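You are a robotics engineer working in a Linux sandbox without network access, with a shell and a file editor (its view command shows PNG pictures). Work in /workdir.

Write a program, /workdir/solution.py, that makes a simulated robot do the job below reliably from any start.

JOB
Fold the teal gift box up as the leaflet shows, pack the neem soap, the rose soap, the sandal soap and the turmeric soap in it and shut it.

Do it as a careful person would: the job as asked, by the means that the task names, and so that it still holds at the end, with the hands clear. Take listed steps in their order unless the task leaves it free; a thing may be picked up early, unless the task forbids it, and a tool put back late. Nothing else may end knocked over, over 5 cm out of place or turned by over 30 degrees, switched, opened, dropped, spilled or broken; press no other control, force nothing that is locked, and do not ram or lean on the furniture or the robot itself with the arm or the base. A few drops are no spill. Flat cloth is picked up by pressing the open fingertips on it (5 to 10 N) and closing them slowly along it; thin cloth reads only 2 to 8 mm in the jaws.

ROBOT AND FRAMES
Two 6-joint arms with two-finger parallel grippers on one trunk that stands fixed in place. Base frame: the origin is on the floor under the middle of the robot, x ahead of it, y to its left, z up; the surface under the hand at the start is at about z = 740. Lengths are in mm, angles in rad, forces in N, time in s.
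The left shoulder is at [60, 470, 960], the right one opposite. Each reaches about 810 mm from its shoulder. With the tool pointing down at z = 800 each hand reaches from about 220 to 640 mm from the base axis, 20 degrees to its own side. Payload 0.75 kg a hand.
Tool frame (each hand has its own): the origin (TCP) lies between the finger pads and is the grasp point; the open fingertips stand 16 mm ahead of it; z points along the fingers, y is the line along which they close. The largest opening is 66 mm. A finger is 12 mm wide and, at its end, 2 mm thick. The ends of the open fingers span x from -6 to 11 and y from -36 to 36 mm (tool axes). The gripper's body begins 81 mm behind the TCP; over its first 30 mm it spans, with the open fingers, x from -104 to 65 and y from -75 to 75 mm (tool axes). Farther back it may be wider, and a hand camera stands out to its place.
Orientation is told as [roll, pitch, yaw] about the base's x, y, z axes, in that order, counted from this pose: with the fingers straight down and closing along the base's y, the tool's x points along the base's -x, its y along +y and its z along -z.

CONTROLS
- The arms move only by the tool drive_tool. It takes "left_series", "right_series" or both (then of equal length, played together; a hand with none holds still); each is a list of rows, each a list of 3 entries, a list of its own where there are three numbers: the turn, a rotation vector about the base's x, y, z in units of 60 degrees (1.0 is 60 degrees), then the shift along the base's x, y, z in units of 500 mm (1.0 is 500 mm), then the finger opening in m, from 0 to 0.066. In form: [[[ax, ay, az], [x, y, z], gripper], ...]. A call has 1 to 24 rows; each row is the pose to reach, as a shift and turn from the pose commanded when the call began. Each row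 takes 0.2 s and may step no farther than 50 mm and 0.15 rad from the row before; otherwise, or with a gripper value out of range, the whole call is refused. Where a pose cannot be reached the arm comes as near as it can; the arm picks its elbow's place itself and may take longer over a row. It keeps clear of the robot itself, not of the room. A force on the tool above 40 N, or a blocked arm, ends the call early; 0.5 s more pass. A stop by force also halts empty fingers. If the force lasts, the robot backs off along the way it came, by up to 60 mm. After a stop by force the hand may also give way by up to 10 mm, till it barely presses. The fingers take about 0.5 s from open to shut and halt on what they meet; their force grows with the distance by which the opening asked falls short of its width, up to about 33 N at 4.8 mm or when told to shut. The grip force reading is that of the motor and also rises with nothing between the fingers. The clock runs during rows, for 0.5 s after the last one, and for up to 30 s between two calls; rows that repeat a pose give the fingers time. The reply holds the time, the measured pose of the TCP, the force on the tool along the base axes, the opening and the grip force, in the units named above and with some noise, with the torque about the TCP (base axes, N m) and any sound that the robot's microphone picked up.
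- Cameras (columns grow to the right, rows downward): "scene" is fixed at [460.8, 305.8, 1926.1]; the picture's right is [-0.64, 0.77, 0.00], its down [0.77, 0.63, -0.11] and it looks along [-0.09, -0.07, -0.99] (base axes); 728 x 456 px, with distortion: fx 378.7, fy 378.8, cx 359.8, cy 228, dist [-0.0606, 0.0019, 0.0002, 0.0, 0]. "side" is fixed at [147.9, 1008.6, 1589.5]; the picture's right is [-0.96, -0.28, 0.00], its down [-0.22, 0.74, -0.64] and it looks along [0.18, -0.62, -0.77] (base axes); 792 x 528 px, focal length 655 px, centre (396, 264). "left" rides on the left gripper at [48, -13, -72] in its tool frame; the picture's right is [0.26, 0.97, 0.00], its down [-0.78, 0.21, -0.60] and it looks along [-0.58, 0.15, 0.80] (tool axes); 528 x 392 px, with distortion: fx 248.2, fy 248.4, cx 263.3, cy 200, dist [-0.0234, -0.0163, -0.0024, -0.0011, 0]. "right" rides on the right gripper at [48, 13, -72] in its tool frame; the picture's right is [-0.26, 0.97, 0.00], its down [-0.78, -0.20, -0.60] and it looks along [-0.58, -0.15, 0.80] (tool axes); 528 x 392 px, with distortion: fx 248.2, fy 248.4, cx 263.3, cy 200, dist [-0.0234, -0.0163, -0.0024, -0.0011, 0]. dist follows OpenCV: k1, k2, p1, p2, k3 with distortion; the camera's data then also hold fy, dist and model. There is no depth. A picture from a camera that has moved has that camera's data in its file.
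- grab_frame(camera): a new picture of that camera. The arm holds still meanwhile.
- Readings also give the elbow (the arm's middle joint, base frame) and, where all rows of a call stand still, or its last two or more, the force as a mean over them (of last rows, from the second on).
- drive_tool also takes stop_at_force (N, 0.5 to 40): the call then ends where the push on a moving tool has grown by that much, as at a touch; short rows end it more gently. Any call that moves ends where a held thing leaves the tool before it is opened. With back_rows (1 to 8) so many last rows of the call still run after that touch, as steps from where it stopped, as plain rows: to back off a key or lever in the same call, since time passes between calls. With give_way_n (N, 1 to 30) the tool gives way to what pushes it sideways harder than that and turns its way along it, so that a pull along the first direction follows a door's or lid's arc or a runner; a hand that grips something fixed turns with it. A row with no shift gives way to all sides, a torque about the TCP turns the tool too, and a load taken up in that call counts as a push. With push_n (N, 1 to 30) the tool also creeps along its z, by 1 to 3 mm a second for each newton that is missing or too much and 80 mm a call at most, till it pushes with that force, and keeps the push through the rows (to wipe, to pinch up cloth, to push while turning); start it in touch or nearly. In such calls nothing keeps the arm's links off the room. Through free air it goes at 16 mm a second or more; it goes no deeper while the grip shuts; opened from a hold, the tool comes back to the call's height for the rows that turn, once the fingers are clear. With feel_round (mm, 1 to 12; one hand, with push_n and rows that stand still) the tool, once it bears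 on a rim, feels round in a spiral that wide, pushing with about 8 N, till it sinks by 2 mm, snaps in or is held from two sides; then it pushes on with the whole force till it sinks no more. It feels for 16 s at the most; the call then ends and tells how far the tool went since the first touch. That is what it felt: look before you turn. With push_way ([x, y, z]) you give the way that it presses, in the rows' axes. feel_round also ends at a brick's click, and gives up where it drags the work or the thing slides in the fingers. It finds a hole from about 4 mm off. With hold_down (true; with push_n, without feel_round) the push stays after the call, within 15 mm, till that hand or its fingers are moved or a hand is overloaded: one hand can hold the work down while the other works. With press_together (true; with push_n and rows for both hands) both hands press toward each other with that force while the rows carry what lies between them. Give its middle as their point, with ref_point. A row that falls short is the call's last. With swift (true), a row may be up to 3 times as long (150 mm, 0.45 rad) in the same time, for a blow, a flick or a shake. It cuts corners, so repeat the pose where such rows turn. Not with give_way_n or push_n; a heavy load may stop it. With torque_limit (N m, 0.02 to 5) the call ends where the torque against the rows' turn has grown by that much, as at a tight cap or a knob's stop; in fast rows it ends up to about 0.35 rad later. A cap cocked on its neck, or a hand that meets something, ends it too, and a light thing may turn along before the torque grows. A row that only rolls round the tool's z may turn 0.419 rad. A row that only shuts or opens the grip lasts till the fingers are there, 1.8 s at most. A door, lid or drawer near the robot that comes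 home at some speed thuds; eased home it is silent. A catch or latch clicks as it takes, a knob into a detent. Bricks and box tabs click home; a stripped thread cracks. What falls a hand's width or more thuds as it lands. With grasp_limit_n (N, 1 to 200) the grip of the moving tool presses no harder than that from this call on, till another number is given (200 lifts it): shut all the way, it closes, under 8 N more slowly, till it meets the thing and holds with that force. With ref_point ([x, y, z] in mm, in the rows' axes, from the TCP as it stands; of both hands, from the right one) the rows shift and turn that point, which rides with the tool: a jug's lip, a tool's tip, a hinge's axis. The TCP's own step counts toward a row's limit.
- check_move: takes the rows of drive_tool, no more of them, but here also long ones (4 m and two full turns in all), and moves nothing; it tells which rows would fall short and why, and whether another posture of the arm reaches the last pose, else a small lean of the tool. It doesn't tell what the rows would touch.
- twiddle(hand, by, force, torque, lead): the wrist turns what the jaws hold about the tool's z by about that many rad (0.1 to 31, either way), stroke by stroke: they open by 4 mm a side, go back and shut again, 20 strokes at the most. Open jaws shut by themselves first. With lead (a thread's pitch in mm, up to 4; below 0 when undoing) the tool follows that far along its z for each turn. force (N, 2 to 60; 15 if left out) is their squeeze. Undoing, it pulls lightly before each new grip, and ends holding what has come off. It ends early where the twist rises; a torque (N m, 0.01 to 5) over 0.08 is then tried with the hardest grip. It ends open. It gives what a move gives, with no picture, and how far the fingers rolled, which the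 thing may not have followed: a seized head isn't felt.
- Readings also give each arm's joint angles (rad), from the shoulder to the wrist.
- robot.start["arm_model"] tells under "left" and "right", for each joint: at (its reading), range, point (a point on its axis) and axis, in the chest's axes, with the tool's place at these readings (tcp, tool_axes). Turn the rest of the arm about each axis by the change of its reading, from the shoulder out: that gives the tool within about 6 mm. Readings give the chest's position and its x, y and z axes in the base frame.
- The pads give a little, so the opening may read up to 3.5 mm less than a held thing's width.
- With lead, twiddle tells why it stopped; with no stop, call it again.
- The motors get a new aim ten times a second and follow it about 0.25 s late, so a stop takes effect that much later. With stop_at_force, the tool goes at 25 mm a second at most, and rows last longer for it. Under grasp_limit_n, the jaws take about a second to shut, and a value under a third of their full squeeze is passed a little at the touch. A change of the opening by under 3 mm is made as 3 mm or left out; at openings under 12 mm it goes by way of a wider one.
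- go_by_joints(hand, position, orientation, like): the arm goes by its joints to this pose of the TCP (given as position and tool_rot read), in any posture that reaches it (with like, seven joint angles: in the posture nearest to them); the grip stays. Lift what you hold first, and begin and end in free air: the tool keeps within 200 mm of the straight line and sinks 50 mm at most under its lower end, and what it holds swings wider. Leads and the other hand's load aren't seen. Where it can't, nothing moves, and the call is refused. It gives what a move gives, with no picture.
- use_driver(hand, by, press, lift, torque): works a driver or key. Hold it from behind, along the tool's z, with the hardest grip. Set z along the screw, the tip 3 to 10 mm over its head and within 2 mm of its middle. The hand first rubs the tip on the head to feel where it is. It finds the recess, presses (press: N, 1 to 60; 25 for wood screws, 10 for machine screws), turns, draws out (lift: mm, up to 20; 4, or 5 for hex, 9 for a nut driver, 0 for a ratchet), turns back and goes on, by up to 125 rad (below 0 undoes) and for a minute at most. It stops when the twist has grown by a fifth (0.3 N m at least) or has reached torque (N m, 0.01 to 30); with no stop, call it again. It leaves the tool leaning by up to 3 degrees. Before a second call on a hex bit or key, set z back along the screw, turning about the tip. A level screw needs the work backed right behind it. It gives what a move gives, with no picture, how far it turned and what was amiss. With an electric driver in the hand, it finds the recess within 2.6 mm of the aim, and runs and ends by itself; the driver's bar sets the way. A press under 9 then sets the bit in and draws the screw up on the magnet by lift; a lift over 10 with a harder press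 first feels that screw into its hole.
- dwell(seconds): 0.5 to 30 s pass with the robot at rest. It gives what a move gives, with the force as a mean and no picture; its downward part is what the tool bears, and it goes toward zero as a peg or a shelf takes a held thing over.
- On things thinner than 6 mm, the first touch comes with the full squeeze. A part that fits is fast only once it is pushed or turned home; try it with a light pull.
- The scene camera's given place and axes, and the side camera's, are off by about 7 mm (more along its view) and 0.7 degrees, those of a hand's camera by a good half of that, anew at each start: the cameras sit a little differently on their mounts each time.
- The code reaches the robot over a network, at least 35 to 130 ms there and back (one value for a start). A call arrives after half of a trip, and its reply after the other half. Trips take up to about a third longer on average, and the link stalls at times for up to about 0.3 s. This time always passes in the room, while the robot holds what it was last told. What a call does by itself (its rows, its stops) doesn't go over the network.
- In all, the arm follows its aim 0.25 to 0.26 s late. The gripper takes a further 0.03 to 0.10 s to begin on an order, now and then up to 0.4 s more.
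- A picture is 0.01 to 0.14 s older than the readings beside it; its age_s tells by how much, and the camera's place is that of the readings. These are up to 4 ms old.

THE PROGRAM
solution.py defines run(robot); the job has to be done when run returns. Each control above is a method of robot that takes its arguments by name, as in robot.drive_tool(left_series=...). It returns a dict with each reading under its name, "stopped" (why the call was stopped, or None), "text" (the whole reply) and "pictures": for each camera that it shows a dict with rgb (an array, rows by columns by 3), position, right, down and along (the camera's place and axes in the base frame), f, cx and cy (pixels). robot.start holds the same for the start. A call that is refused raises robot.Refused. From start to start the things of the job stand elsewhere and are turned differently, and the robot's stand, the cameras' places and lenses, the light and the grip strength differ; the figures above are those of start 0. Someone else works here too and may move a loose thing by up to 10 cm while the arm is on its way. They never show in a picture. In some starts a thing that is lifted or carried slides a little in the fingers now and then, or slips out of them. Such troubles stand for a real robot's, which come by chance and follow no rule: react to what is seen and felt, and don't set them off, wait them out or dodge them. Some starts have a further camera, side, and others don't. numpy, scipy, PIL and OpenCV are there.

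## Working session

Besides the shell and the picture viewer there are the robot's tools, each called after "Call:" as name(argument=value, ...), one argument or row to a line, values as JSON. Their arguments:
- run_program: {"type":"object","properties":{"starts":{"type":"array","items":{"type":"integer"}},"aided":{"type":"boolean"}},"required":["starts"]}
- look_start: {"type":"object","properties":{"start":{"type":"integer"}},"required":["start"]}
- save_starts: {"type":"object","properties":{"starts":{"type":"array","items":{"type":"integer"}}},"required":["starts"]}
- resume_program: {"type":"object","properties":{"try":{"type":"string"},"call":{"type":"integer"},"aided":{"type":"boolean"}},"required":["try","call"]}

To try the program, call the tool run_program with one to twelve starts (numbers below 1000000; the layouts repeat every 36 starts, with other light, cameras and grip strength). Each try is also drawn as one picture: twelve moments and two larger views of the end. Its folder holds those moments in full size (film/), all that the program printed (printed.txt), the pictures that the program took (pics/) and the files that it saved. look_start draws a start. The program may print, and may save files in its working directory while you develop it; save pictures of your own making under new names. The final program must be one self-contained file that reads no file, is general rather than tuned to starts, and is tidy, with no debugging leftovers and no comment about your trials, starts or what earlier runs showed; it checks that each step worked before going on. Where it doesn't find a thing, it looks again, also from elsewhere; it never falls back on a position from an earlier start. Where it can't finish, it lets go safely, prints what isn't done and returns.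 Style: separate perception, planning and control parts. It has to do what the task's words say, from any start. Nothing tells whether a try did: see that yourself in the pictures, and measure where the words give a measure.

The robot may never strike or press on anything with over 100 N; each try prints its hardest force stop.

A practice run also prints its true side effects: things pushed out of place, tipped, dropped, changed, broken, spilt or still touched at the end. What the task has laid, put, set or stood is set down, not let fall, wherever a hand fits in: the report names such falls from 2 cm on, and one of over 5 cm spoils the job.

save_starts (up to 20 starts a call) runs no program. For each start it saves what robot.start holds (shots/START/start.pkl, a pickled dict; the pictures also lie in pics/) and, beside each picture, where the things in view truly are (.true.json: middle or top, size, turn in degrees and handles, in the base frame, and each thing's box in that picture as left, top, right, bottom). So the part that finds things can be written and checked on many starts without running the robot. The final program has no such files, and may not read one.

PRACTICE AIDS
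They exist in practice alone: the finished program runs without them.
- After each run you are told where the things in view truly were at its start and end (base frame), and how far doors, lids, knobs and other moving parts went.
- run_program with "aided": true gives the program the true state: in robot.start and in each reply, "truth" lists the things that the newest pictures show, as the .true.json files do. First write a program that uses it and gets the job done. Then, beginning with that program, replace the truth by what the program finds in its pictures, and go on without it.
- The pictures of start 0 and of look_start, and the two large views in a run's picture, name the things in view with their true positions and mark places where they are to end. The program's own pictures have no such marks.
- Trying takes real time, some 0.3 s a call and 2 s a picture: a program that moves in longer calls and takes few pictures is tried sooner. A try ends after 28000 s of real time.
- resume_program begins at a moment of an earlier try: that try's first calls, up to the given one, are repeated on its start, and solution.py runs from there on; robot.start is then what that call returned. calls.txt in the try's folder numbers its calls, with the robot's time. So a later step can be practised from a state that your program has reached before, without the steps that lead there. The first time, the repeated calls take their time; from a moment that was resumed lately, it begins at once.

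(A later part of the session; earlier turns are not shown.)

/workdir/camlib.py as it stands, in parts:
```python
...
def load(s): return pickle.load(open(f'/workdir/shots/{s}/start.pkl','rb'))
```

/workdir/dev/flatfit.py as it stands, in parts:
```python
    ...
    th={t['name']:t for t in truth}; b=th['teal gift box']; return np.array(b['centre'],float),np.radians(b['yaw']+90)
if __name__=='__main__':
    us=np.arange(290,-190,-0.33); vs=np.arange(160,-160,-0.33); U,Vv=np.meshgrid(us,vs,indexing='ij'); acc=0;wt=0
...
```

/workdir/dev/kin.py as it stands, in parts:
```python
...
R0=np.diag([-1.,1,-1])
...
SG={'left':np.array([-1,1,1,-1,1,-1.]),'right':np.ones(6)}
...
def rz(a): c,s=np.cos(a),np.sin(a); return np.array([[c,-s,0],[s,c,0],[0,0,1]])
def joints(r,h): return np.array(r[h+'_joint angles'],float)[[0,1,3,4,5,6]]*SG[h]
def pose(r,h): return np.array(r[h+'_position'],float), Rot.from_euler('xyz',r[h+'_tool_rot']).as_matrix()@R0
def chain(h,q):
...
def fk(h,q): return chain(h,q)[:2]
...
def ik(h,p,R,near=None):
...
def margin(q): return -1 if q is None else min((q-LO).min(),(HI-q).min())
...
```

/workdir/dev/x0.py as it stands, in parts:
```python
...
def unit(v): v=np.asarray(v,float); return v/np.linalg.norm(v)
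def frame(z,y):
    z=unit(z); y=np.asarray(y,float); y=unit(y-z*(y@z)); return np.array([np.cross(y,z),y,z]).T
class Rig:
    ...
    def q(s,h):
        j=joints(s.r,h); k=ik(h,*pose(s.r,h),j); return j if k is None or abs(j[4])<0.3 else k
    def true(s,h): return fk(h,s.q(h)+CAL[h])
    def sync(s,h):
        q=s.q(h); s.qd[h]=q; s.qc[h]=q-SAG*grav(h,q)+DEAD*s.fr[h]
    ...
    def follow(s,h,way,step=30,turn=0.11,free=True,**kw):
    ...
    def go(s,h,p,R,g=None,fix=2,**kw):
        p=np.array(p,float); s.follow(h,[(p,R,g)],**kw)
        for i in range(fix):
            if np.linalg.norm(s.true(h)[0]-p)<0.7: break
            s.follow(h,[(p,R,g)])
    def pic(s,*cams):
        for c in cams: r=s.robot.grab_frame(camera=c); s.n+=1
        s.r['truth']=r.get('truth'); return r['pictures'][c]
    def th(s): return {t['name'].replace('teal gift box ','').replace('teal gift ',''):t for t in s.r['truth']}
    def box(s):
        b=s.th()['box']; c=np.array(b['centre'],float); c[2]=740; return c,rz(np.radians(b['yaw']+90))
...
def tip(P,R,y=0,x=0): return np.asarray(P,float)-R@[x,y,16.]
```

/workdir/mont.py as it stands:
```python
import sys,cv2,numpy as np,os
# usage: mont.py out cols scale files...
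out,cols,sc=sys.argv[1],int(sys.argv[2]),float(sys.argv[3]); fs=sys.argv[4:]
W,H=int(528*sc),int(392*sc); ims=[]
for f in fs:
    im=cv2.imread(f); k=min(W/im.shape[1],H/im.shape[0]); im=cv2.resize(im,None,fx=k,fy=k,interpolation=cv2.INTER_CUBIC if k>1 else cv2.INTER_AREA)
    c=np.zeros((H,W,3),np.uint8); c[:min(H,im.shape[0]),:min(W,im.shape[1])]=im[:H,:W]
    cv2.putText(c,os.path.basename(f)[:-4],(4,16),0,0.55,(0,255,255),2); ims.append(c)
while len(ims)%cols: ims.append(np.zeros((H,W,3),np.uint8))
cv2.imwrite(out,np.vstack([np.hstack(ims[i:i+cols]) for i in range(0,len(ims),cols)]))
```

Call:
run_program(
  starts=[9],
  aided=true,
)

```text
start 9: the program ran to its end; ended at 120 s after 48 calls; force stops 1, the hardest at 40 N; side effects: gift box is still touched; picture: runs/008_start9/film.png
truly, at the start (base frame, mm): teal gift box middle [342.0, 49.0, 741.0], turned -95.0 degrees; neem soap middle [480.0, -239.0, 754.0], turned -100.0 degrees; teal gift box inside top [344.0, 49.0, 743.0], turned -95.0 degrees; rose soap middle [399.0, -220.0, 754.0], turned -105.0 degrees; sandal soap middle [457.0, -340.0, 754.0], turned -107.0 degrees; turmeric soap middle [375.0, -321.0, 754.0], turned -101.0 degrees; teal gift box back wall middle [433.0, 41.0, 741.0], turned to 0.0 degrees (shut 90.0, open 0.0); guest soap tray middle [428.0, -280.0, 747.0], turned 167.0 degrees; teal gift box right side middle [331.0, -76.0, 741.0], turned to 0.0 degrees (shut 90.0, open 0.0); teal gift box front wall middle [252.0, 56.0, 741.0], turned to -0.0 degrees (shut 90.0, open 0.0); teal gift box right back ear middle [421.0, -84.0, 741.0], turned to 0.0 degrees (shut 90.0, open 0.0); teal gift box wall top middle [224.0, 59.0, 741.0], turned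 to -0.0 degrees (shut 90.0, open 0.0); teal gift box right front ear middle [239.0, -68.0, 741.0], turned to -0.0 degrees (shut 90.0, open 0.0); teal gift box left side middle [353.0, 174.0, 741.0], turned to -0.0 degrees (shut 90.0, open 0.0); teal gift box inner wall middle [198.0, 61.0, 741.0], turned to 0.0 degrees (shut 90.0, open 0.0); teal gift box lid middle [518.0, 34.0, 741.0], turned to 0.0 degrees (shut 90.0, open 0.0)
truly, at the end (base frame, mm): teal gift box middle [348.0, 48.0, 741.0], turned -96.0 degrees; neem soap middle [480.0, -239.0, 754.0], turned -100.0 degrees; teal gift box inside top [350.0, 47.0, 743.0], turned -96.0 degrees; rose soap middle [399.0, -220.0, 754.0], turned -105.0 degrees; sandal soap middle [457.0, -340.0, 754.0], turned -107.0 degrees; turmeric soap middle [375.0, -321.0, 754.0], turned -101.0 degrees; teal gift box right side middle [335.0, -77.0, 742.0], turned to 1.3 degrees (shut 90.0, open 0.0); teal gift box left side middle [359.0, 152.0, 765.0], turned to 80.9 degrees (shut 90.0, open 0.0); teal gift box left front ear middle [269.0, 168.0, 764.0], turned to -12.7 degrees (shut 90.0, open 0.0); teal gift box right back ear middle [425.0, -86.0, 742.0], turned to 0.0 degrees (shut 90.0, open 0.0); teal gift box back wall middle [439.0, 38.0, 742.0], turned to 0.0 degrees (shut 90.0, open 0.0); teal gift box right front ear middle [243.0, -68.0, 742.0], turned to 0.0 degrees (shut 90.0, open 0.0); teal gift box front wall middle [258.0, 57.0, 742.0], turned to 0.1 degrees (shut 90.0, open 0.0); teal gift box left back ear middle [449.0, 149.0, 764.0], turned to -12.7 degrees (shut 90.0, open 0.0); teal gift box wall top middle [231.0, 60.0, 742.0], turned to -0.0 degrees (shut 90.0, open 0.0); teal gift box inner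 wall middle [204.0, 63.0, 742.0], turned to -0.0 degrees (shut 90.0, open 0.0)
truly, parts that move: teal gift box back wall turns from 90 (shut) to 0 (open) degrees: 0 at the start, 0 to 0.2 on the way, 0 at the end; teal gift box right side turns from 90 (shut) to 0 (open) degrees: 0 at the start, 0 to 1.3 on the way, 1.3 at the end; teal gift box front wall turns from 90 (shut) to 0 (open) degrees: -0 at the start, -0 to 0.1 on the way, 0.1 at the end; teal gift box right back ear turns from 90 (shut) to 0 (open) degrees: 0 at the start, 0 to 0 on the way, 0 at the end; teal gift box wall top turns from 90 (shut) to 0 (open) degrees: -0 at the start, -0 to -0 on the way, -0 at the end; teal gift box right front ear turns from 90 (shut) to 0 (open) degrees: -0 at the start, -0 to -0 on the way, 0 at the end; teal gift box left side turns from 90 (shut) to 0 (open) degrees: -0 at the start, -0 to 147.8 on the way, 80.9 at the end; teal gift box inner wall turns from 90 (shut) to 0 (open) degrees: 0 at the start, 0 to 0 on the way, -0 at the end
6 hold err [ 2.9  4.8 11.8] F [ -9.1 -13.3  12.1] w 0.0 | box [343.0, 51.0, 741.0] -95.0 0 {}
12 down err [ 0.9 -0.7  2.5] F [-10.1   5.3   9.1] w 65.7 | box [344.0, 53.0, 741.0] -95.0 0 {}
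13 in err [4.7 5.  1.4] F [-7.8 14.9  8.1] w 66.1 | box [344.0, 53.0, 741.0] -95.0 0 {}
15 arc  | box [344.0, 52.0, 741.0] -95.0 0 {'rs': 0, 'ls': 3}
16 released  | box [344.0, 52.0, 741.0] -95.0 0 {'rs': 0, 'ls': 3}
20 down err [-1.5 -0.9  2.5] F [-11.1   7.8  14.2] w 65.7 | box [344.0, 52.0, 741.0] -95.0 0 {'ls': 3, 'rs': 0}
21 in err [2.9 3.1 1.4] F [-7.5 10.6  7.2] w 66.1 | box [344.0, 52.0, 741.0] -95.0 0 {'ls': 5, 'rs': 0}
23 arc  | box [344.0, 53.0, 743.0] -95.0 1 {'ls': 63, 'rs': 1, 'bw': 0, 'fw': 0}
24 released  | box [344.0, 53.0, 741.0] -95.0 0 {'rs': 1, 'ls': 28, 'bw': 0}
90 82.0 -> 39.2
90 81.7 -> 41.1
held 85.7
90 82.4 -> 49.0
105 97.6 -> 51.3
120 110.4 -> 55.4
135 129.3 -> 64.4
150 140.1 -> 70.8
165 145.3 -> 76.6
STOP stopped in row 15 (left hand): the force on the tool passed its limit at 40 N (the readings are from after the stop); the commanded pose is now the measured one []
178 147.8 -> 81.0
45    60 s later  | box [348.0, 48.0, 741.0] -96.0 0 {'rs': 1, 'ls': 80, 'lfe': -12, 'fw': 0, 'lbe': -12}
```

```bash
cd /workdir/dev
sed -n 24,36p ../runs/008_start9/calls.txt | tr '\n' ';'; cat > e5.py <<'E'
import time
def run(robot):
    G=Rig(robot); G.pic('scene'); c,B=G.box(); W=lambda u,v,z: c+B@[u,v,z]
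    a=np.radians(30); R=frame(B@[0,-np.sin(a),-np.cos(a)],B@[0,1,0])
    T=lambda v,z: (tip(W(0,v,z),R),R,0)
    A=lambda t,r=38: T(101.5+r*np.cos(np.radians(t))+2.5*np.sin(np.radians(t)),1.4+r*np.sin(np.radians(t))-2.5*np.cos(np.radians(t)))
    G.go('left',*T(165,30)); G.pic('left'); ls=lambda: G.th()['left side']['now']
    for top,hold in [(125,0),(125,5),(125,10),(125,20),(125,30),(125,30),(125,30),(125,30)]:
        G.follow('left',[T(150,15)]+[A(t,34) for t in list(range(35,top,25))+[top]],step=25); a=ls(); t=time.time()
        if hold: G.r=robot.dwell(seconds=hold)
        b=ls(); t=time.time()-t
        G.follow('left',[A(t,34) for t in range(top-25,45,-25)]+[T(160,25)],step=25); print(hold,round(t,1),a,b,'->',ls())
E
cat kin.py x0.py e5.py > ../solution.py
```

```text
24 28.9 s drive_tool;25 30.1 s drive_tool;26 30.9 s drive_tool;27 31.7 s drive_tool;28 34.0 s drive_tool;29 36.0 s drive_tool;30 38.4 s drive_tool;31 40.4 s drive_tool;32 42.7 s drive_tool;33 53.3 s dwell;34 55.3 s drive_tool;35 57.8 s drive_tool;36 60.0 s drive_tool;
```

Call:
resume_program(
  try="008_start9",
  call=24,
  aided=true,
)

```text
start 9: the program ran to its end; ended at 218 s after 28 calls; force stops 0; side effects: gift box is still touched; picture: runs/009_start9/film.png
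truly, at the start (base frame, mm): teal gift box middle [342.0, 49.0, 741.0], turned -95.0 degrees; neem soap middle [480.0, -239.0, 754.0], turned -100.0 degrees; teal gift box inside top [344.0, 49.0, 743.0], turned -95.0 degrees; rose soap middle [399.0, -220.0, 754.0], turned -105.0 degrees; sandal soap middle [457.0, -340.0, 754.0], turned -107.0 degrees; turmeric soap middle [375.0, -321.0, 754.0], turned -101.0 degrees; teal gift box back wall middle [433.0, 41.0, 741.0], turned to 0.0 degrees (shut 90.0, open 0.0); guest soap tray middle [428.0, -280.0, 747.0], turned 167.0 degrees; teal gift box right side middle [331.0, -76.0, 741.0], turned to 0.0 degrees (shut 90.0, open 0.0); teal gift box front wall middle [252.0, 56.0, 741.0], turned to -0.0 degrees (shut 90.0, open 0.0); teal gift box right back ear middle [421.0, -84.0, 741.0], turned to 0.0 degrees (shut 90.0, open 0.0); teal gift box wall top middle [224.0, 59.0, 741.0], turned to -0.0 degrees (shut 90.0, open 0.0); teal gift box right front ear middle [239.0, -68.0, 741.0], turned to -0.0 degrees (shut 90.0, open 0.0); teal gift box left side middle [353.0, 174.0, 741.0], turned to -0.0 degrees (shut 90.0, open 0.0); teal gift box inner wall middle [198.0, 61.0, 741.0], turned to 0.0 degrees (shut 90.0, open 0.0); teal gift box lid middle [518.0, 34.0, 741.0], turned to 0.0 degrees (shut 90.0, open 0.0)
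truly, at the end (base frame, mm): teal gift box middle [347.0, 47.0, 741.0], turned -96.0 degrees; neem soap middle [480.0, -239.0, 754.0], turned -100.0 degrees; teal gift box inside top [349.0, 47.0, 743.0], turned -96.0 degrees; rose soap middle [399.0, -220.0, 754.0], turned -105.0 degrees; sandal soap middle [457.0, -340.0, 754.0], turned -107.0 degrees; turmeric soap middle [375.0, -321.0, 754.0], turned -101.0 degrees; teal gift box right side middle [334.0, -78.0, 742.0], turned to 1.2 degrees (shut 90.0, open 0.0); teal gift box left side middle [360.0, 157.0, 764.0], turned to 67.4 degrees (shut 90.0, open 0.0); teal gift box left front ear middle [268.0, 168.0, 764.0], turned to -0.0 degrees (shut 90.0, open 0.0); teal gift box right back ear middle [423.0, -87.0, 742.0], turned to 0.0 degrees (shut 90.0, open 0.0); teal gift box back wall middle [438.0, 37.0, 741.0], turned to 0.0 degrees (shut 90.0, open 0.0); teal gift box right front ear middle [242.0, -67.0, 742.0], turned to -0.0 degrees (shut 90.0, open 0.0); teal gift box front wall middle [257.0, 57.0, 742.0], turned to 0.0 degrees (shut 90.0, open 0.0); teal gift box left back ear middle [449.0, 147.0, 764.0], turned to -0.0 degrees (shut 90.0, open 0.0); teal gift box wall top middle [230.0, 60.0, 742.0], turned to -0.0 degrees (shut 90.0, open 0.0); teal gift box inner wall middle [203.0, 63.0, 742.0], turned to -0.0 degrees (shut 90.0, open 0.0)
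truly, parts that move: teal gift box back wall turns from 90 (shut) to 0 (open) degrees: 0 at the start, 0 to 0.2 on the way, 0 at the end; teal gift box right side turns from 90 (shut) to 0 (open) degrees: 0 at the start, 0 to 1.3 on the way, 1.2 at the end; teal gift box front wall turns from 90 (shut) to 0 (open) degrees: -0 at the start, -0 to 0.1 on the way, 0 at the end; teal gift box right back ear turns from 90 (shut) to 0 (open) degrees: 0 at the start, 0 to 0 on the way, 0 at the end; teal gift box wall top turns from 90 (shut) to 0 (open) degrees: -0 at the start, -0 to -0 on the way, -0 at the end; teal gift box right front ear turns from 90 (shut) to 0 (open) degrees: -0 at the start, -0 to -0 on the way, -0 at the end; teal gift box left side turns from 90 (shut) to 0 (open) degrees: -0 at the start, -0 to 114.7 on the way, 67.4 at the end; teal gift box inner wall turns from 90 (shut) to 0 (open) degrees: 0 at the start, 0 to 0 on the way, -0 at the end
0 0.0 112.1 112.1 -> 54.8
5 8.1 111.0 113.4 -> 64.7
10 16.3 103.9 107.0 -> 64.7
20 30.3 110.1 114.3 -> 67.2
30 41.0 109.9 114.7 -> 67.4
30 41.5 108.2 112.6 -> 67.4
30 47.1 107.1 110.8 -> 67.4
30 46.2 108.2 112.2 -> 67.4
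```

```bash
cd /workdir/dev
cat > e6.py <<'E'
def run(robot):
    G=Rig(robot); out=[]
    G.go('left',[330,330,1000],R0,66,fix=0)
    z=unit([0.55,0.75,-0.35]); P=np.array([400,30,880.]); mid=P-z*35
    view=unit([0.35,-0.55,-0.8]); view=unit(view-z*(view@z))
    Rr=frame(z,[0,1,0]); q=ik('right',P,Rr); Rr=Rr@rz(-q[5]); 
    G.go('right',P,Rr,66,fix=0)
    al=np.array([-0.58,0.15,0.8]); al=unit(al+[0.25,0,0])
    best=None
    for a in np.arange(0,6.28,0.1):
        R=Rot.from_rotvec(view*a).as_matrix()@Rot.align_vectors([view],[al])[0].as_matrix()
        p=mid-view*235-R@[48,-13,-72]; m=margin(ik('left',p,R))
        if best is None or m>best[0]: best=(m,p,R)
    print(best); G.go('left',best[1],best[2],66,fix=0)
    for a in np.radians(np.arange(-165,166,22)):
        G.go('right',P,Rr@rz(a),66,fix=0); G.r=robot.dwell(seconds=0.6)
        out.append((G.pic('left'),G.true('left'),pose(G.r,'left'),G.true('right'),G.r['right_width']))
    pickle.dump(out,open('hull.pkl','wb'))
E
cat kin.py x0.py e6.py > ../solution.py; python3 -c "
exec(open('kin.py').read()); exec(open('x0.py').read())
z=unit([0.55,0.75,-0.35]); P=np.array([400,30,880.]); Rr=frame(z,[0,1,0]); print(ik('right',P,Rr)*57.3)"
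```

```text
[  56.7   34.3  104.  -174.1   27.8 -158.6]
```

Call:
run_program(
  starts=[9],
  aided=true,
)

```text
start 9: the program crashed; ended at 3 s after 1 calls; force stops 0; side effects: none; picture: runs/010_start9/film.png
truly, at the start (base frame, mm): teal gift box middle [342.0, 49.0, 741.0], turned -95.0 degrees; neem soap middle [480.0, -239.0, 754.0], turned -100.0 degrees; teal gift box inside top [344.0, 49.0, 743.0], turned -95.0 degrees; rose soap middle [399.0, -220.0, 754.0], turned -105.0 degrees; sandal soap middle [457.0, -340.0, 754.0], turned -107.0 degrees; turmeric soap middle [375.0, -321.0, 754.0], turned -101.0 degrees; teal gift box back wall middle [433.0, 41.0, 741.0], turned to 0.0 degrees (shut 90.0, open 0.0); guest soap tray middle [428.0, -280.0, 747.0], turned 167.0 degrees; teal gift box right side middle [331.0, -76.0, 741.0], turned to 0.0 degrees (shut 90.0, open 0.0); teal gift box front wall middle [252.0, 56.0, 741.0], turned to -0.0 degrees (shut 90.0, open 0.0); teal gift box right back ear middle [421.0, -84.0, 741.0], turned to 0.0 degrees (shut 90.0, open 0.0); teal gift box wall top middle [224.0, 59.0, 741.0], turned to -0.0 degrees (shut 90.0, open 0.0); teal gift box right front ear middle [239.0, -68.0, 741.0], turned to -0.0 degrees (shut 90.0, open 0.0); teal gift box left side middle [353.0, 174.0, 741.0], turned to -0.0 degrees (shut 90.0, open 0.0); teal gift box inner wall middle [198.0, 61.0, 741.0], turned to 0.0 degrees (shut 90.0, open 0.0); teal gift box lid middle [518.0, 34.0, 741.0], turned to 0.0 degrees (shut 90.0, open 0.0)
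truly, at the end (base frame, mm): teal gift box middle [342.0, 49.0, 741.0], turned -95.0 degrees; neem soap middle [480.0, -239.0, 754.0], turned -100.0 degrees; teal gift box inside top [344.0, 49.0, 743.0], turned -95.0 degrees; rose soap middle [399.0, -220.0, 754.0], turned -105.0 degrees; sandal soap middle [457.0, -340.0, 754.0], turned -107.0 degrees; turmeric soap middle [375.0, -321.0, 754.0], turned -101.0 degrees; guest soap tray middle [428.0, -280.0, 747.0], turned 167.0 degrees; teal gift box left side middle [353.0, 174.0, 741.0], turned to -0.0 degrees (shut 90.0, open 0.0); teal gift box left front ear middle [261.0, 182.0, 741.0], turned to -0.0 degrees (shut 90.0, open 0.0); teal gift box left back ear middle [443.0, 166.0, 741.0], turned to 0.0 degrees (shut 90.0, open 0.0); box leaflet middle [581.0, 515.0, 873.0], turned -89.0 degrees; teal gift box right side middle [331.0, -76.0, 741.0], turned to 0.0 degrees (shut 90.0, open 0.0); teal gift box right back ear middle [421.0, -84.0, 741.0], turned to 0.0 degrees (shut 90.0, open 0.0); teal gift box left lid wing middle [530.0, 148.0, 741.0], turned to 0.0 degrees (shut 90.0, open 0.0); teal gift box right front ear middle [239.0, -68.0, 741.0], turned to -0.0 degrees (shut 90.0, open 0.0); teal gift box front wall middle [252.0, 56.0, 741.0], turned to -0.0 degrees (shut 90.0, open 0.0)
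truly, parts that move: teal gift box back wall turns from 90 (shut) to 0 (open) degrees: 0 at the start, 0 to 0 on the way, 0 at the end; teal gift box right side turns from 90 (shut) to 0 (open) degrees: 0 at the start, 0 to 0 on the way, 0 at the end; teal gift box front wall turns from 90 (shut) to 0 (open) degrees: -0 at the start, -0 to -0 on the way, -0 at the end; teal gift box right back ear turns from 90 (shut) to 0 (open) degrees: 0 at the start, 0 to 0 on the way, 0 at the end; teal gift box wall top turns from 90 (shut) to 0 (open) degrees: -0 at the start, -0 to -0 on the way, -0 at the end; teal gift box right front ear turns from 90 (shut) to 0 (open) degrees: -0 at the start, -0 to -0 on the way, -0 at the end; teal gift box left side turns from 90 (shut) to 0 (open) degrees: -0 at the start, -0 to -0 on the way, -0 at the end; teal gift box inner wall turns from 90 (shut) to 0 (open) degrees: 0 at the start, 0 to 0 on the way, 0 at the end
Traceback (most recent call last):
  File "solution.py", line 107, in run
    G.go('right',P,Rr,66,fix=0)
    ~~~~^^^^^^^^^^^^^^^^^^^^^^^
  File "solution.py", line 86, in go
    p=np.array(p,float); s.follow(h,[(p,R,g)],**kw)
                         ~~~~~~~~^^^^^^^^^^^^^^^^^^
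  File "solution.py", line 74, in follow
    out=s.rows(h,way,step,turn)
  File "solution.py", line 67, in rows
    assert margin(qn)>0.02,(h,p,qn)
           ^^^^^^^^^^^^^^^
AssertionError: ('right', array([400.,  30., 880.]), array([ 1. ,  0.6,  1.8, -3. ,  0.5, -0. ]))
```

```bash
cd /workdir/dev; cat > mock.py <<'E'
import sys,pickle,json,glob,copy,numpy as np
import kin as K
from scipy.spatial.transform import Rotation as Rot
class Mock:
    class Refused(Exception): pass
    def __init__(s,n):
        s.start=pickle.load(open(f'/workdir/shots/{n}/start.pkl','rb')); th={}
        for f in glob.glob(f'/workdir/shots/{n}/pics/*.true.json'):
            for t in json.load(open(f))['things']: th[t['name']]=t
        for n in 'left side,right side,left front ear,right front ear,left back ear,right back ear,front wall,wall top,inner wall,back wall,lid,lid flap,left lid wing,right lid wing'.split(','): th.setdefault('teal gift box '+n,{'name':'teal gift box '+n,'now':0.0})
        s.start['truth']=list(th.values()); s.r=dict(s.start); s.r['text']=''; s.t=0; s.calls=0
        s.q={h:K.joints(s.r,h) for h in K.SH}
    def put(s,h,q):
        s.q[h]=q; p,R=K.fk(h,q); s.r[h+'_position']=p; s.r[h+'_tool_rot']=Rot.from_matrix(R@K.R0).as_euler('xyz'); s.r[h+'_joint angles']=np.insert(q*K.SG[h],2,0)
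    def drive_tool(s,**kw):
        for h in K.SH:
            ser=kw.get(h+'_series')
            if not ser: continue
            assert len(ser)<=24
            p0,R0=K.fk(h,s.q[h]); lp,lR=p0,R0
            for a,d,g in ser:
                p=p0+np.array(d)*500; R=Rot.from_rotvec(np.array(a)*np.pi/3).as_matrix()@R0
                assert np.linalg.norm(p-lp)<50 and Rot.from_matrix(R@lR.T).magnitude()<0.15 and 0<=g<=0.066,(p-lp,Rot.from_matrix(R@lR.T).magnitude(),g)
                q=K.ik(h,p,R,s.q[h])
                if K.margin(q)<0: print('MOCK out of reach',h,p,q); continue
                s.put(h,q); lp,lR=p,R; s.r[h+'_width']=g*1000
            n=len(ser)
        s.t+=0.5+0.2*n; s.calls+=1; s.r['time']=s.t; return dict(s.r)
    def go_by_joints(s,hand,position,orientation,like):
        s.put(hand,K.ik(hand,np.array(position),Rot.from_euler('xyz',orientation).as_matrix()@K.R0,np.delete(like,2)*K.SG[hand])); return dict(s.r)
    def dwell(s,seconds): s.t+=seconds; return dict(s.r)
    def grab_frame(s,camera): return dict(s.r)
if __name__=='__main__':
    import runpy,os; os.chdir('/tmp'); m=Mock(int(sys.argv[1])); runpy.run_path('/workdir/solution.py')['run'](m); print('mock ok',m.calls,'calls',round(m.t),'s')
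E
python3 - <<'E'
s=open('e6.py').read()
s=s.replace("""Rr=frame(z,[0,1,0]); q=ik('right',P,Rr); Rr=Rr@rz(-q[5]); 
    G.go('right',P,Rr,66,fix=0)""","""Rr=frame(z,[0,1,0]); q=ik('right',P,Rr,np.array([1,0.6,1.8,0,-0.5,0])); Rr=Rr@rz(-q[5]); q[5]=0
    G.r=robot.go_by_joints(hand='right',position=P.tolist(),orientation=Rot.from_matrix(Rr@R0).as_euler('xyz').tolist(),like=np.insert(q,2,0).tolist()); print(G.r['text'][-300:]); G.sync('right')""").replace("np.arange(-165,166,22)","np.arange(-160,161,20)").replace("print(best); ","")
open('e6.py','w').write(s)
E
cat kin.py x0.py e6.py > ../solution.py; python3 mock.py 9
```

```text
mock ok 21 calls 46 s
```

Call:
run_program(
  starts=[9],
  aided=true,
)

```text
start 9: the program ran to its end; ended at 61 s after 56 calls; force stops 0; side effects: none; picture: runs/011_start9/film.png
truly, at the start (base frame, mm): teal gift box middle [342.0, 49.0, 741.0], turned -95.0 degrees; neem soap middle [480.0, -239.0, 754.0], turned -100.0 degrees; teal gift box inside top [344.0, 49.0, 743.0], turned -95.0 degrees; rose soap middle [399.0, -220.0, 754.0], turned -105.0 degrees; sandal soap middle [457.0, -340.0, 754.0], turned -107.0 degrees; turmeric soap middle [375.0, -321.0, 754.0], turned -101.0 degrees; teal gift box back wall middle [433.0, 41.0, 741.0], turned to 0.0 degrees (shut 90.0, open 0.0); guest soap tray middle [428.0, -280.0, 747.0], turned 167.0 degrees; teal gift box right side middle [331.0, -76.0, 741.0], turned to 0.0 degrees (shut 90.0, open 0.0); teal gift box front wall middle [252.0, 56.0, 741.0], turned to -0.0 degrees (shut 90.0, open 0.0); teal gift box right back ear middle [421.0, -84.0, 741.0], turned to 0.0 degrees (shut 90.0, open 0.0); teal gift box wall top middle [224.0,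 59.0, 741.0], turned to -0.0 degrees (shut 90.0, open 0.0); teal gift box right front ear middle [239.0, -68.0, 741.0], turned to -0.0 degrees (shut 90.0, open 0.0); teal gift box left side middle [353.0, 174.0, 741.0], turned to -0.0 degrees (shut 90.0, open 0.0); teal gift box inner wall middle [198.0, 61.0, 741.0], turned to 0.0 degrees (shut 90.0, open 0.0); teal gift box lid middle [518.0, 34.0, 741.0], turned to 0.0 degrees (shut 90.0, open 0.0)
truly, at the end (base frame, mm): teal gift box middle [342.0, 49.0, 741.0], turned -95.0 degrees; neem soap middle [480.0, -239.0, 754.0], turned -100.0 degrees; teal gift box inside top [344.0, 49.0, 743.0], turned -95.0 degrees; rose soap middle [399.0, -220.0, 754.0], turned -105.0 degrees; sandal soap middle [457.0, -340.0, 754.0], turned -107.0 degrees; turmeric soap middle [375.0, -321.0, 754.0], turned -101.0 degrees; teal gift box back wall middle [433.0, 41.0, 741.0], turned to 0.0 degrees (shut 90.0, open 0.0); teal gift box lid middle [518.0, 34.0, 741.0], turned to 0.0 degrees (shut 90.0, open 0.0); teal gift box right back ear middle [421.0, -84.0, 741.0], turned to 0.0 degrees (shut 90.0, open 0.0); teal gift box right side middle [331.0, -76.0, 741.0], turned to 0.0 degrees (shut 90.0, open 0.0); teal gift box left back ear middle [443.0, 166.0, 741.0], turned to 0.0 degrees (shut 90.0, open 0.0); teal gift box left side middle [353.0, 174.0, 741.0], turned to -0.0 degrees (shut 90.0, open 0.0); teal gift box front wall middle [252.0, 56.0, 741.0], turned to -0.0 degrees (shut 90.0, open 0.0); teal gift box right lid wing middle [511.0, -81.0, 741.0], turned to 0.0 degrees (shut 90.0, open 0.0); teal gift box left lid wing middle [530.0, 148.0, 741.0], turned to 0.0 degrees (shut 90.0, open 0.0); teal gift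 box wall top middle [224.0, 59.0, 741.0], turned to -0.0 degrees (shut 90.0, open 0.0)
truly, parts that move: teal gift box back wall turns from 90 (shut) to 0 (open) degrees: 0 at the start, 0 to 0 on the way, 0 at the end; teal gift box right side turns from 90 (shut) to 0 (open) degrees: 0 at the start, 0 to 0 on the way, 0 at the end; teal gift box front wall turns from 90 (shut) to 0 (open) degrees: -0 at the start, -0 to -0 on the way, -0 at the end; teal gift box right back ear turns from 90 (shut) to 0 (open) degrees: 0 at the start, 0 to 0 on the way, 0 at the end; teal gift box wall top turns from 90 (shut) to 0 (open) degrees: -0 at the start, -0 to -0 on the way, -0 at the end; teal gift box right front ear turns from 90 (shut) to 0 (open) degrees: -0 at the start, -0 to -0 on the way, -0 at the end; teal gift box left side turns from 90 (shut) to 0 (open) degrees: -0 at the start, -0 to -0 on the way, -0 at the end; teal gift box inner wall turns from 90 (shut) to 0 (open) degrees: 0 at the start, 0 to 0 on the way, 0 at the end
rce: [-4.5, -6.9, 6.6]
right_moment: [-0.27, 0.31, -0.05]
right_width: 66.1
right_grip_force: 0.1
right_joint angles: [0.984, 0.6, 0.0, 1.824, 0.096, -0.468, 0.014]
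right_elbow: [181.0, -288.1, 1173.9]
chest position: [-0.1, 0.0, 960.1]
chest axes: [[1.0, 0.0, 0.0], [0.0, 1.0, 0.0], [0.0, 0.0, 1.0]]
```

```bash
cd /workdir; d=$(ls -d runs/* | tail -1); python3 mont.py pics/m.png 3 0.9 $(ls $d/pics/*left.png | tail -n +2 | awk 'NR%3==1')
```

```text
(no output)
```

View /workdir/pics/m.png

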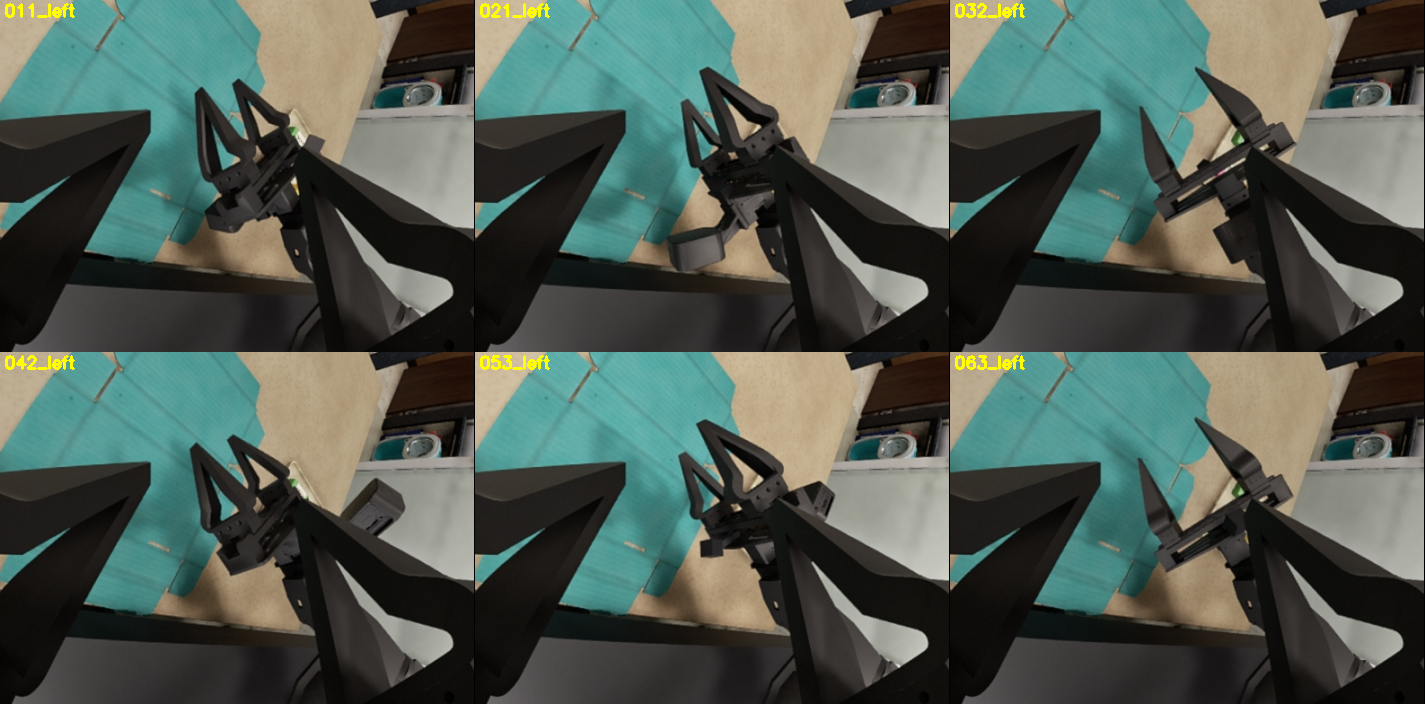

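```bash
cd /workdir; ls; ls dev; cat dev/kin.py; cat dev/x0.py
```

```text
camlib.py
dev
mont.py
pics
runs
shots
solution.py
start0
cal.pkl
cal3.pkl
calfit.py
calfit2.py
calfit3.py
e2.py
e3.py
e4.py
e5.py
e6.py
fitplay.py
flatfit.py
kin.py
meas.py
mock.py
mosaic.npy
x0.py
import numpy as np
from scipy.spatial.transform import Rotation as Rot
R0=np.diag([-1.,1,-1])
T0=np.array([[0,0,1.],[0,1,0],[-1,0,0]])
LU,OFF,LF,LT=305.85,0.1963,300.0,199.7
SH={'left':np.array([60,470,960.]),'right':np.array([60,-470,960.])}
SG={'left':np.array([-1,1,1,-1,1,-1.]),'right':np.ones(6)}
LO=np.array([-3.054,-1.815,0.035,-3.054,-1.8326,-3.054]); HI=np.array([3.054,1.2217,3.1067,3.054,2.199,3.054])
def rx(a): c,s=np.cos(a),np.sin(a); return np.array([[1,0,0],[0,c,-s],[0,s,c]])
def ry(a): c,s=np.cos(a),np.sin(a); return np.array([[c,0,s],[0,1,0],[-s,0,c]])
def rz(a): c,s=np.cos(a),np.sin(a); return np.array([[c,-s,0],[s,c,0],[0,0,1]])
def joints(r,h): return np.array(r[h+'_joint angles'],float)[[0,1,3,4,5,6]]*SG[h]
def pose(r,h): return np.array(r[h+'_position'],float), Rot.from_euler('xyz',r[h+'_tool_rot']).as_matrix()@R0
def chain(h,q):
    A=rz(q[0]); el=SH[h]+A@ry(q[1]+OFF)@[0,0,LU]
    F=A@ry(q[1]+q[2]-np.pi/2); w=el+F[:,0]*LF
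    G=F@rx(q[3]); R=G@ry(q[4])@rx(q[5])@T0
    pts=np.array([SH[h],SH[h],el,w,w,w]); ax=np.array([[0,0,1],A[:,1],A[:,1],F[:,0],G[:,1],R[:,2]])
    return w+R[:,2]*LT,R,pts,ax
def fk(h,q): return chain(h,q)[:2]
def jac(h,q):
    p,R,pts,ax=chain(h,q); return np.vstack([np.cross(ax,p-pts).T,ax.T])
def wrap(a): return (a+np.pi)%(2*np.pi)-np.pi
def ik(h,p,R,near=None):
    w=p-R[:,2]*LT-SH[h]; a=np.arctan2(w[1],w[0]); r=np.hypot(w[0],w[1]); d=np.hypot(r,w[2])
    if d>LU+LF-0.01: return None
    q2=np.arctan2(r,w[2])-np.arccos((LU*LU+d*d-LF*LF)/(2*LU*d))-OFF
    q3=np.pi-np.arccos((LU*LU+LF*LF-d*d)/(2*LU*LF))+OFF
    M=(rz(a)@ry(q2+q3-np.pi/2)).T@R@T0.T
    q5=np.arccos(np.clip(M[0,0],-1,1)); q4=np.arctan2(M[1,0],-M[2,0]); q6=np.arctan2(M[0,1],M[0,2])
    s=[np.array([a,q2,q3,q4,q5,q6]),np.array([a,q2,q3,wrap(q4+np.pi),-q5,wrap(q6+np.pi)])]
    if near is None: return s[0]
    return min(s,key=lambda q:np.abs(q-near).sum())
def margin(q): return -1 if q is None else min((q-LO).min(),(HI-q).min())
def eul(*e): return Rot.from_euler('xyz',np.radians(e)).as_matrix()@R0
import pickle
np.set_printoptions(linewidth=220,suppress=True,precision=1)
DEAD=np.array([3,17,9,2,4.5,3.5])/1000; SAG=np.array([0,3.2,1.1,8,3,0])/1000
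CAL={'left':np.array([-0.2,4.6,-10.7,-13.8,-2.5,-27])/1000,'right':np.array([7.3,4.8,-4.3,-32.9,12.7,14])/1000}
def grav(h,q):
    p,R,pts,ax=chain(h,q); g=np.array([0,0,-9.81])
    ms=[(0.8,(pts[1]+pts[2])/2,2),(0.75,(pts[2]+pts[3])/2,3),(1.0,pts[3]+R[:,2]*85,6)]
    return np.array([sum(ax[j]@np.cross((c-pts[j])/1000,m*g) for m,c,k in ms if j<k) for j in range(6)])
def rv(R): return Rot.from_matrix(R).as_rotvec()
def slerp(A,B,t): return Rot.from_rotvec(rv(B@A.T)*t).as_matrix()@A
def unit(v): v=np.asarray(v,float); return v/np.linalg.norm(v)
def frame(z,y):
    z=unit(z); y=np.asarray(y,float); y=unit(y-z*(y@z)); return np.array([np.cross(y,z),y,z]).T
class Rig:
    def __init__(s,robot):
        s.robot=robot; s.r=robot.start; s.fr={h:np.zeros(6) for h in SH}; s.qc={}; s.qd={}; s.g={h:s.r[h+'_width']/1 for h in SH}
        for h in SH: s.g[h]=min(66,s.g[h]); s.sync(h)
        s.n=0
    def q(s,h):
        j=joints(s.r,h); k=ik(h,*pose(s.r,h),j); return j if k is None or abs(j[4])<0.3 else k
    def true(s,h): return fk(h,s.q(h)+CAL[h])
    def sync(s,h):
        q=s.q(h); s.qd[h]=q; s.qc[h]=q-SAG*grav(h,q)+DEAD*s.fr[h]
    def aim(s,h): return fk(h,s.qd[h]+CAL[h])
    def rows(s,h,way,step,turn):
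        p0,Ra=s.aim(h); g0=s.g[h]; c0=fk(h,s.qc[h]); out=[]; q=s.qd[h]; fr=s.fr[h].copy()
        for p,R,g in way:
            g=g0 if g is None else g
            n=int(max(np.linalg.norm(p-p0)/step,np.linalg.norm(rv(R@Ra.T))/turn))+1
            for k in range(1,n+1):
                t=k/n; qn=ik(h,p0+(p-p0)*t,slerp(Ra,R,t),q+CAL[h])
                assert margin(qn)>0.02,(h,p,qn)
                qn=qn-CAL[h]; fr=np.clip(fr+(qn-q)/0.0015,-1,1); q=qn
                out.append((q,fr.copy(),g0+(g-g0)*t))
            p0,Ra,g0=p,R,g
        return out
    def follow(s,h,way,step=30,turn=0.11,free=True,**kw):
        if free: s.sync(h)
        out=s.rows(h,way,step,turn)
        for i in range(0,len(out),24):
            c0=fk(h,s.qc[h]); ser=[]
            for q,fr,g in out[i:i+24]:
                qc=q-SAG*grav(h,q)+DEAD*fr; p,R=fk(h,qc)
                ser.append([(rv(R@c0[1].T)/(np.pi/3)).tolist(),((p-c0[0])/500).tolist(),float(g)/1000])
            s.r=s.robot.drive_tool(**{h+'_series':ser},**kw); s.n+=1
            s.qc[h],s.qd[h],s.fr[h],s.g[h]=qc,q,fr,g
            if s.r['stopped'] or 'reach' in s.r['text']: print('STOP',s.r['stopped'],[l for l in s.r['text'].split('\n') if 'reach' in l])
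            snd=[k for k in s.r if 'sound' in k or 'heard' in k]
            if snd: print('SOUND',[(k,s.r[k]) for k in snd])
    def go(s,h,p,R,g=None,fix=2,**kw):
        p=np.array(p,float); s.follow(h,[(p,R,g)],**kw)
        for i in range(fix):
            if np.linalg.norm(s.true(h)[0]-p)<0.7: break
            s.follow(h,[(p,R,g)])
    def pic(s,*cams):
        for c in cams: r=s.robot.grab_frame(camera=c); s.n+=1
        s.r['truth']=r.get('truth'); return r['pictures'][c]
    def th(s): return {t['name'].replace('teal gift box ','').replace('teal gift ',''):t for t in s.r['truth']}
    def box(s):
        b=s.th()['box']; c=np.array(b['centre'],float); c[2]=740; return c,rz(np.radians(b['yaw']+90))
    def say(s,tag,h=None):
        th=s.th(); b=th.get('box',{})
        o='' if h is None else f"err {s.true(h)[0]-s.aim(h)[0]} F {np.array(s.r[h+'_force'])} w {s.r[h+'_width']}"
        print(s.n,tag,o,'| box',b.get('centre'),b.get('yaw'),b.get('tilt'),{''.join(w[0] for w in n.split()):int(t['now']) for n,t in th.items() if t.get('now')})
def tip(P,R,y=0,x=0): return np.asarray(P,float)-R@[x,y,16.]
```

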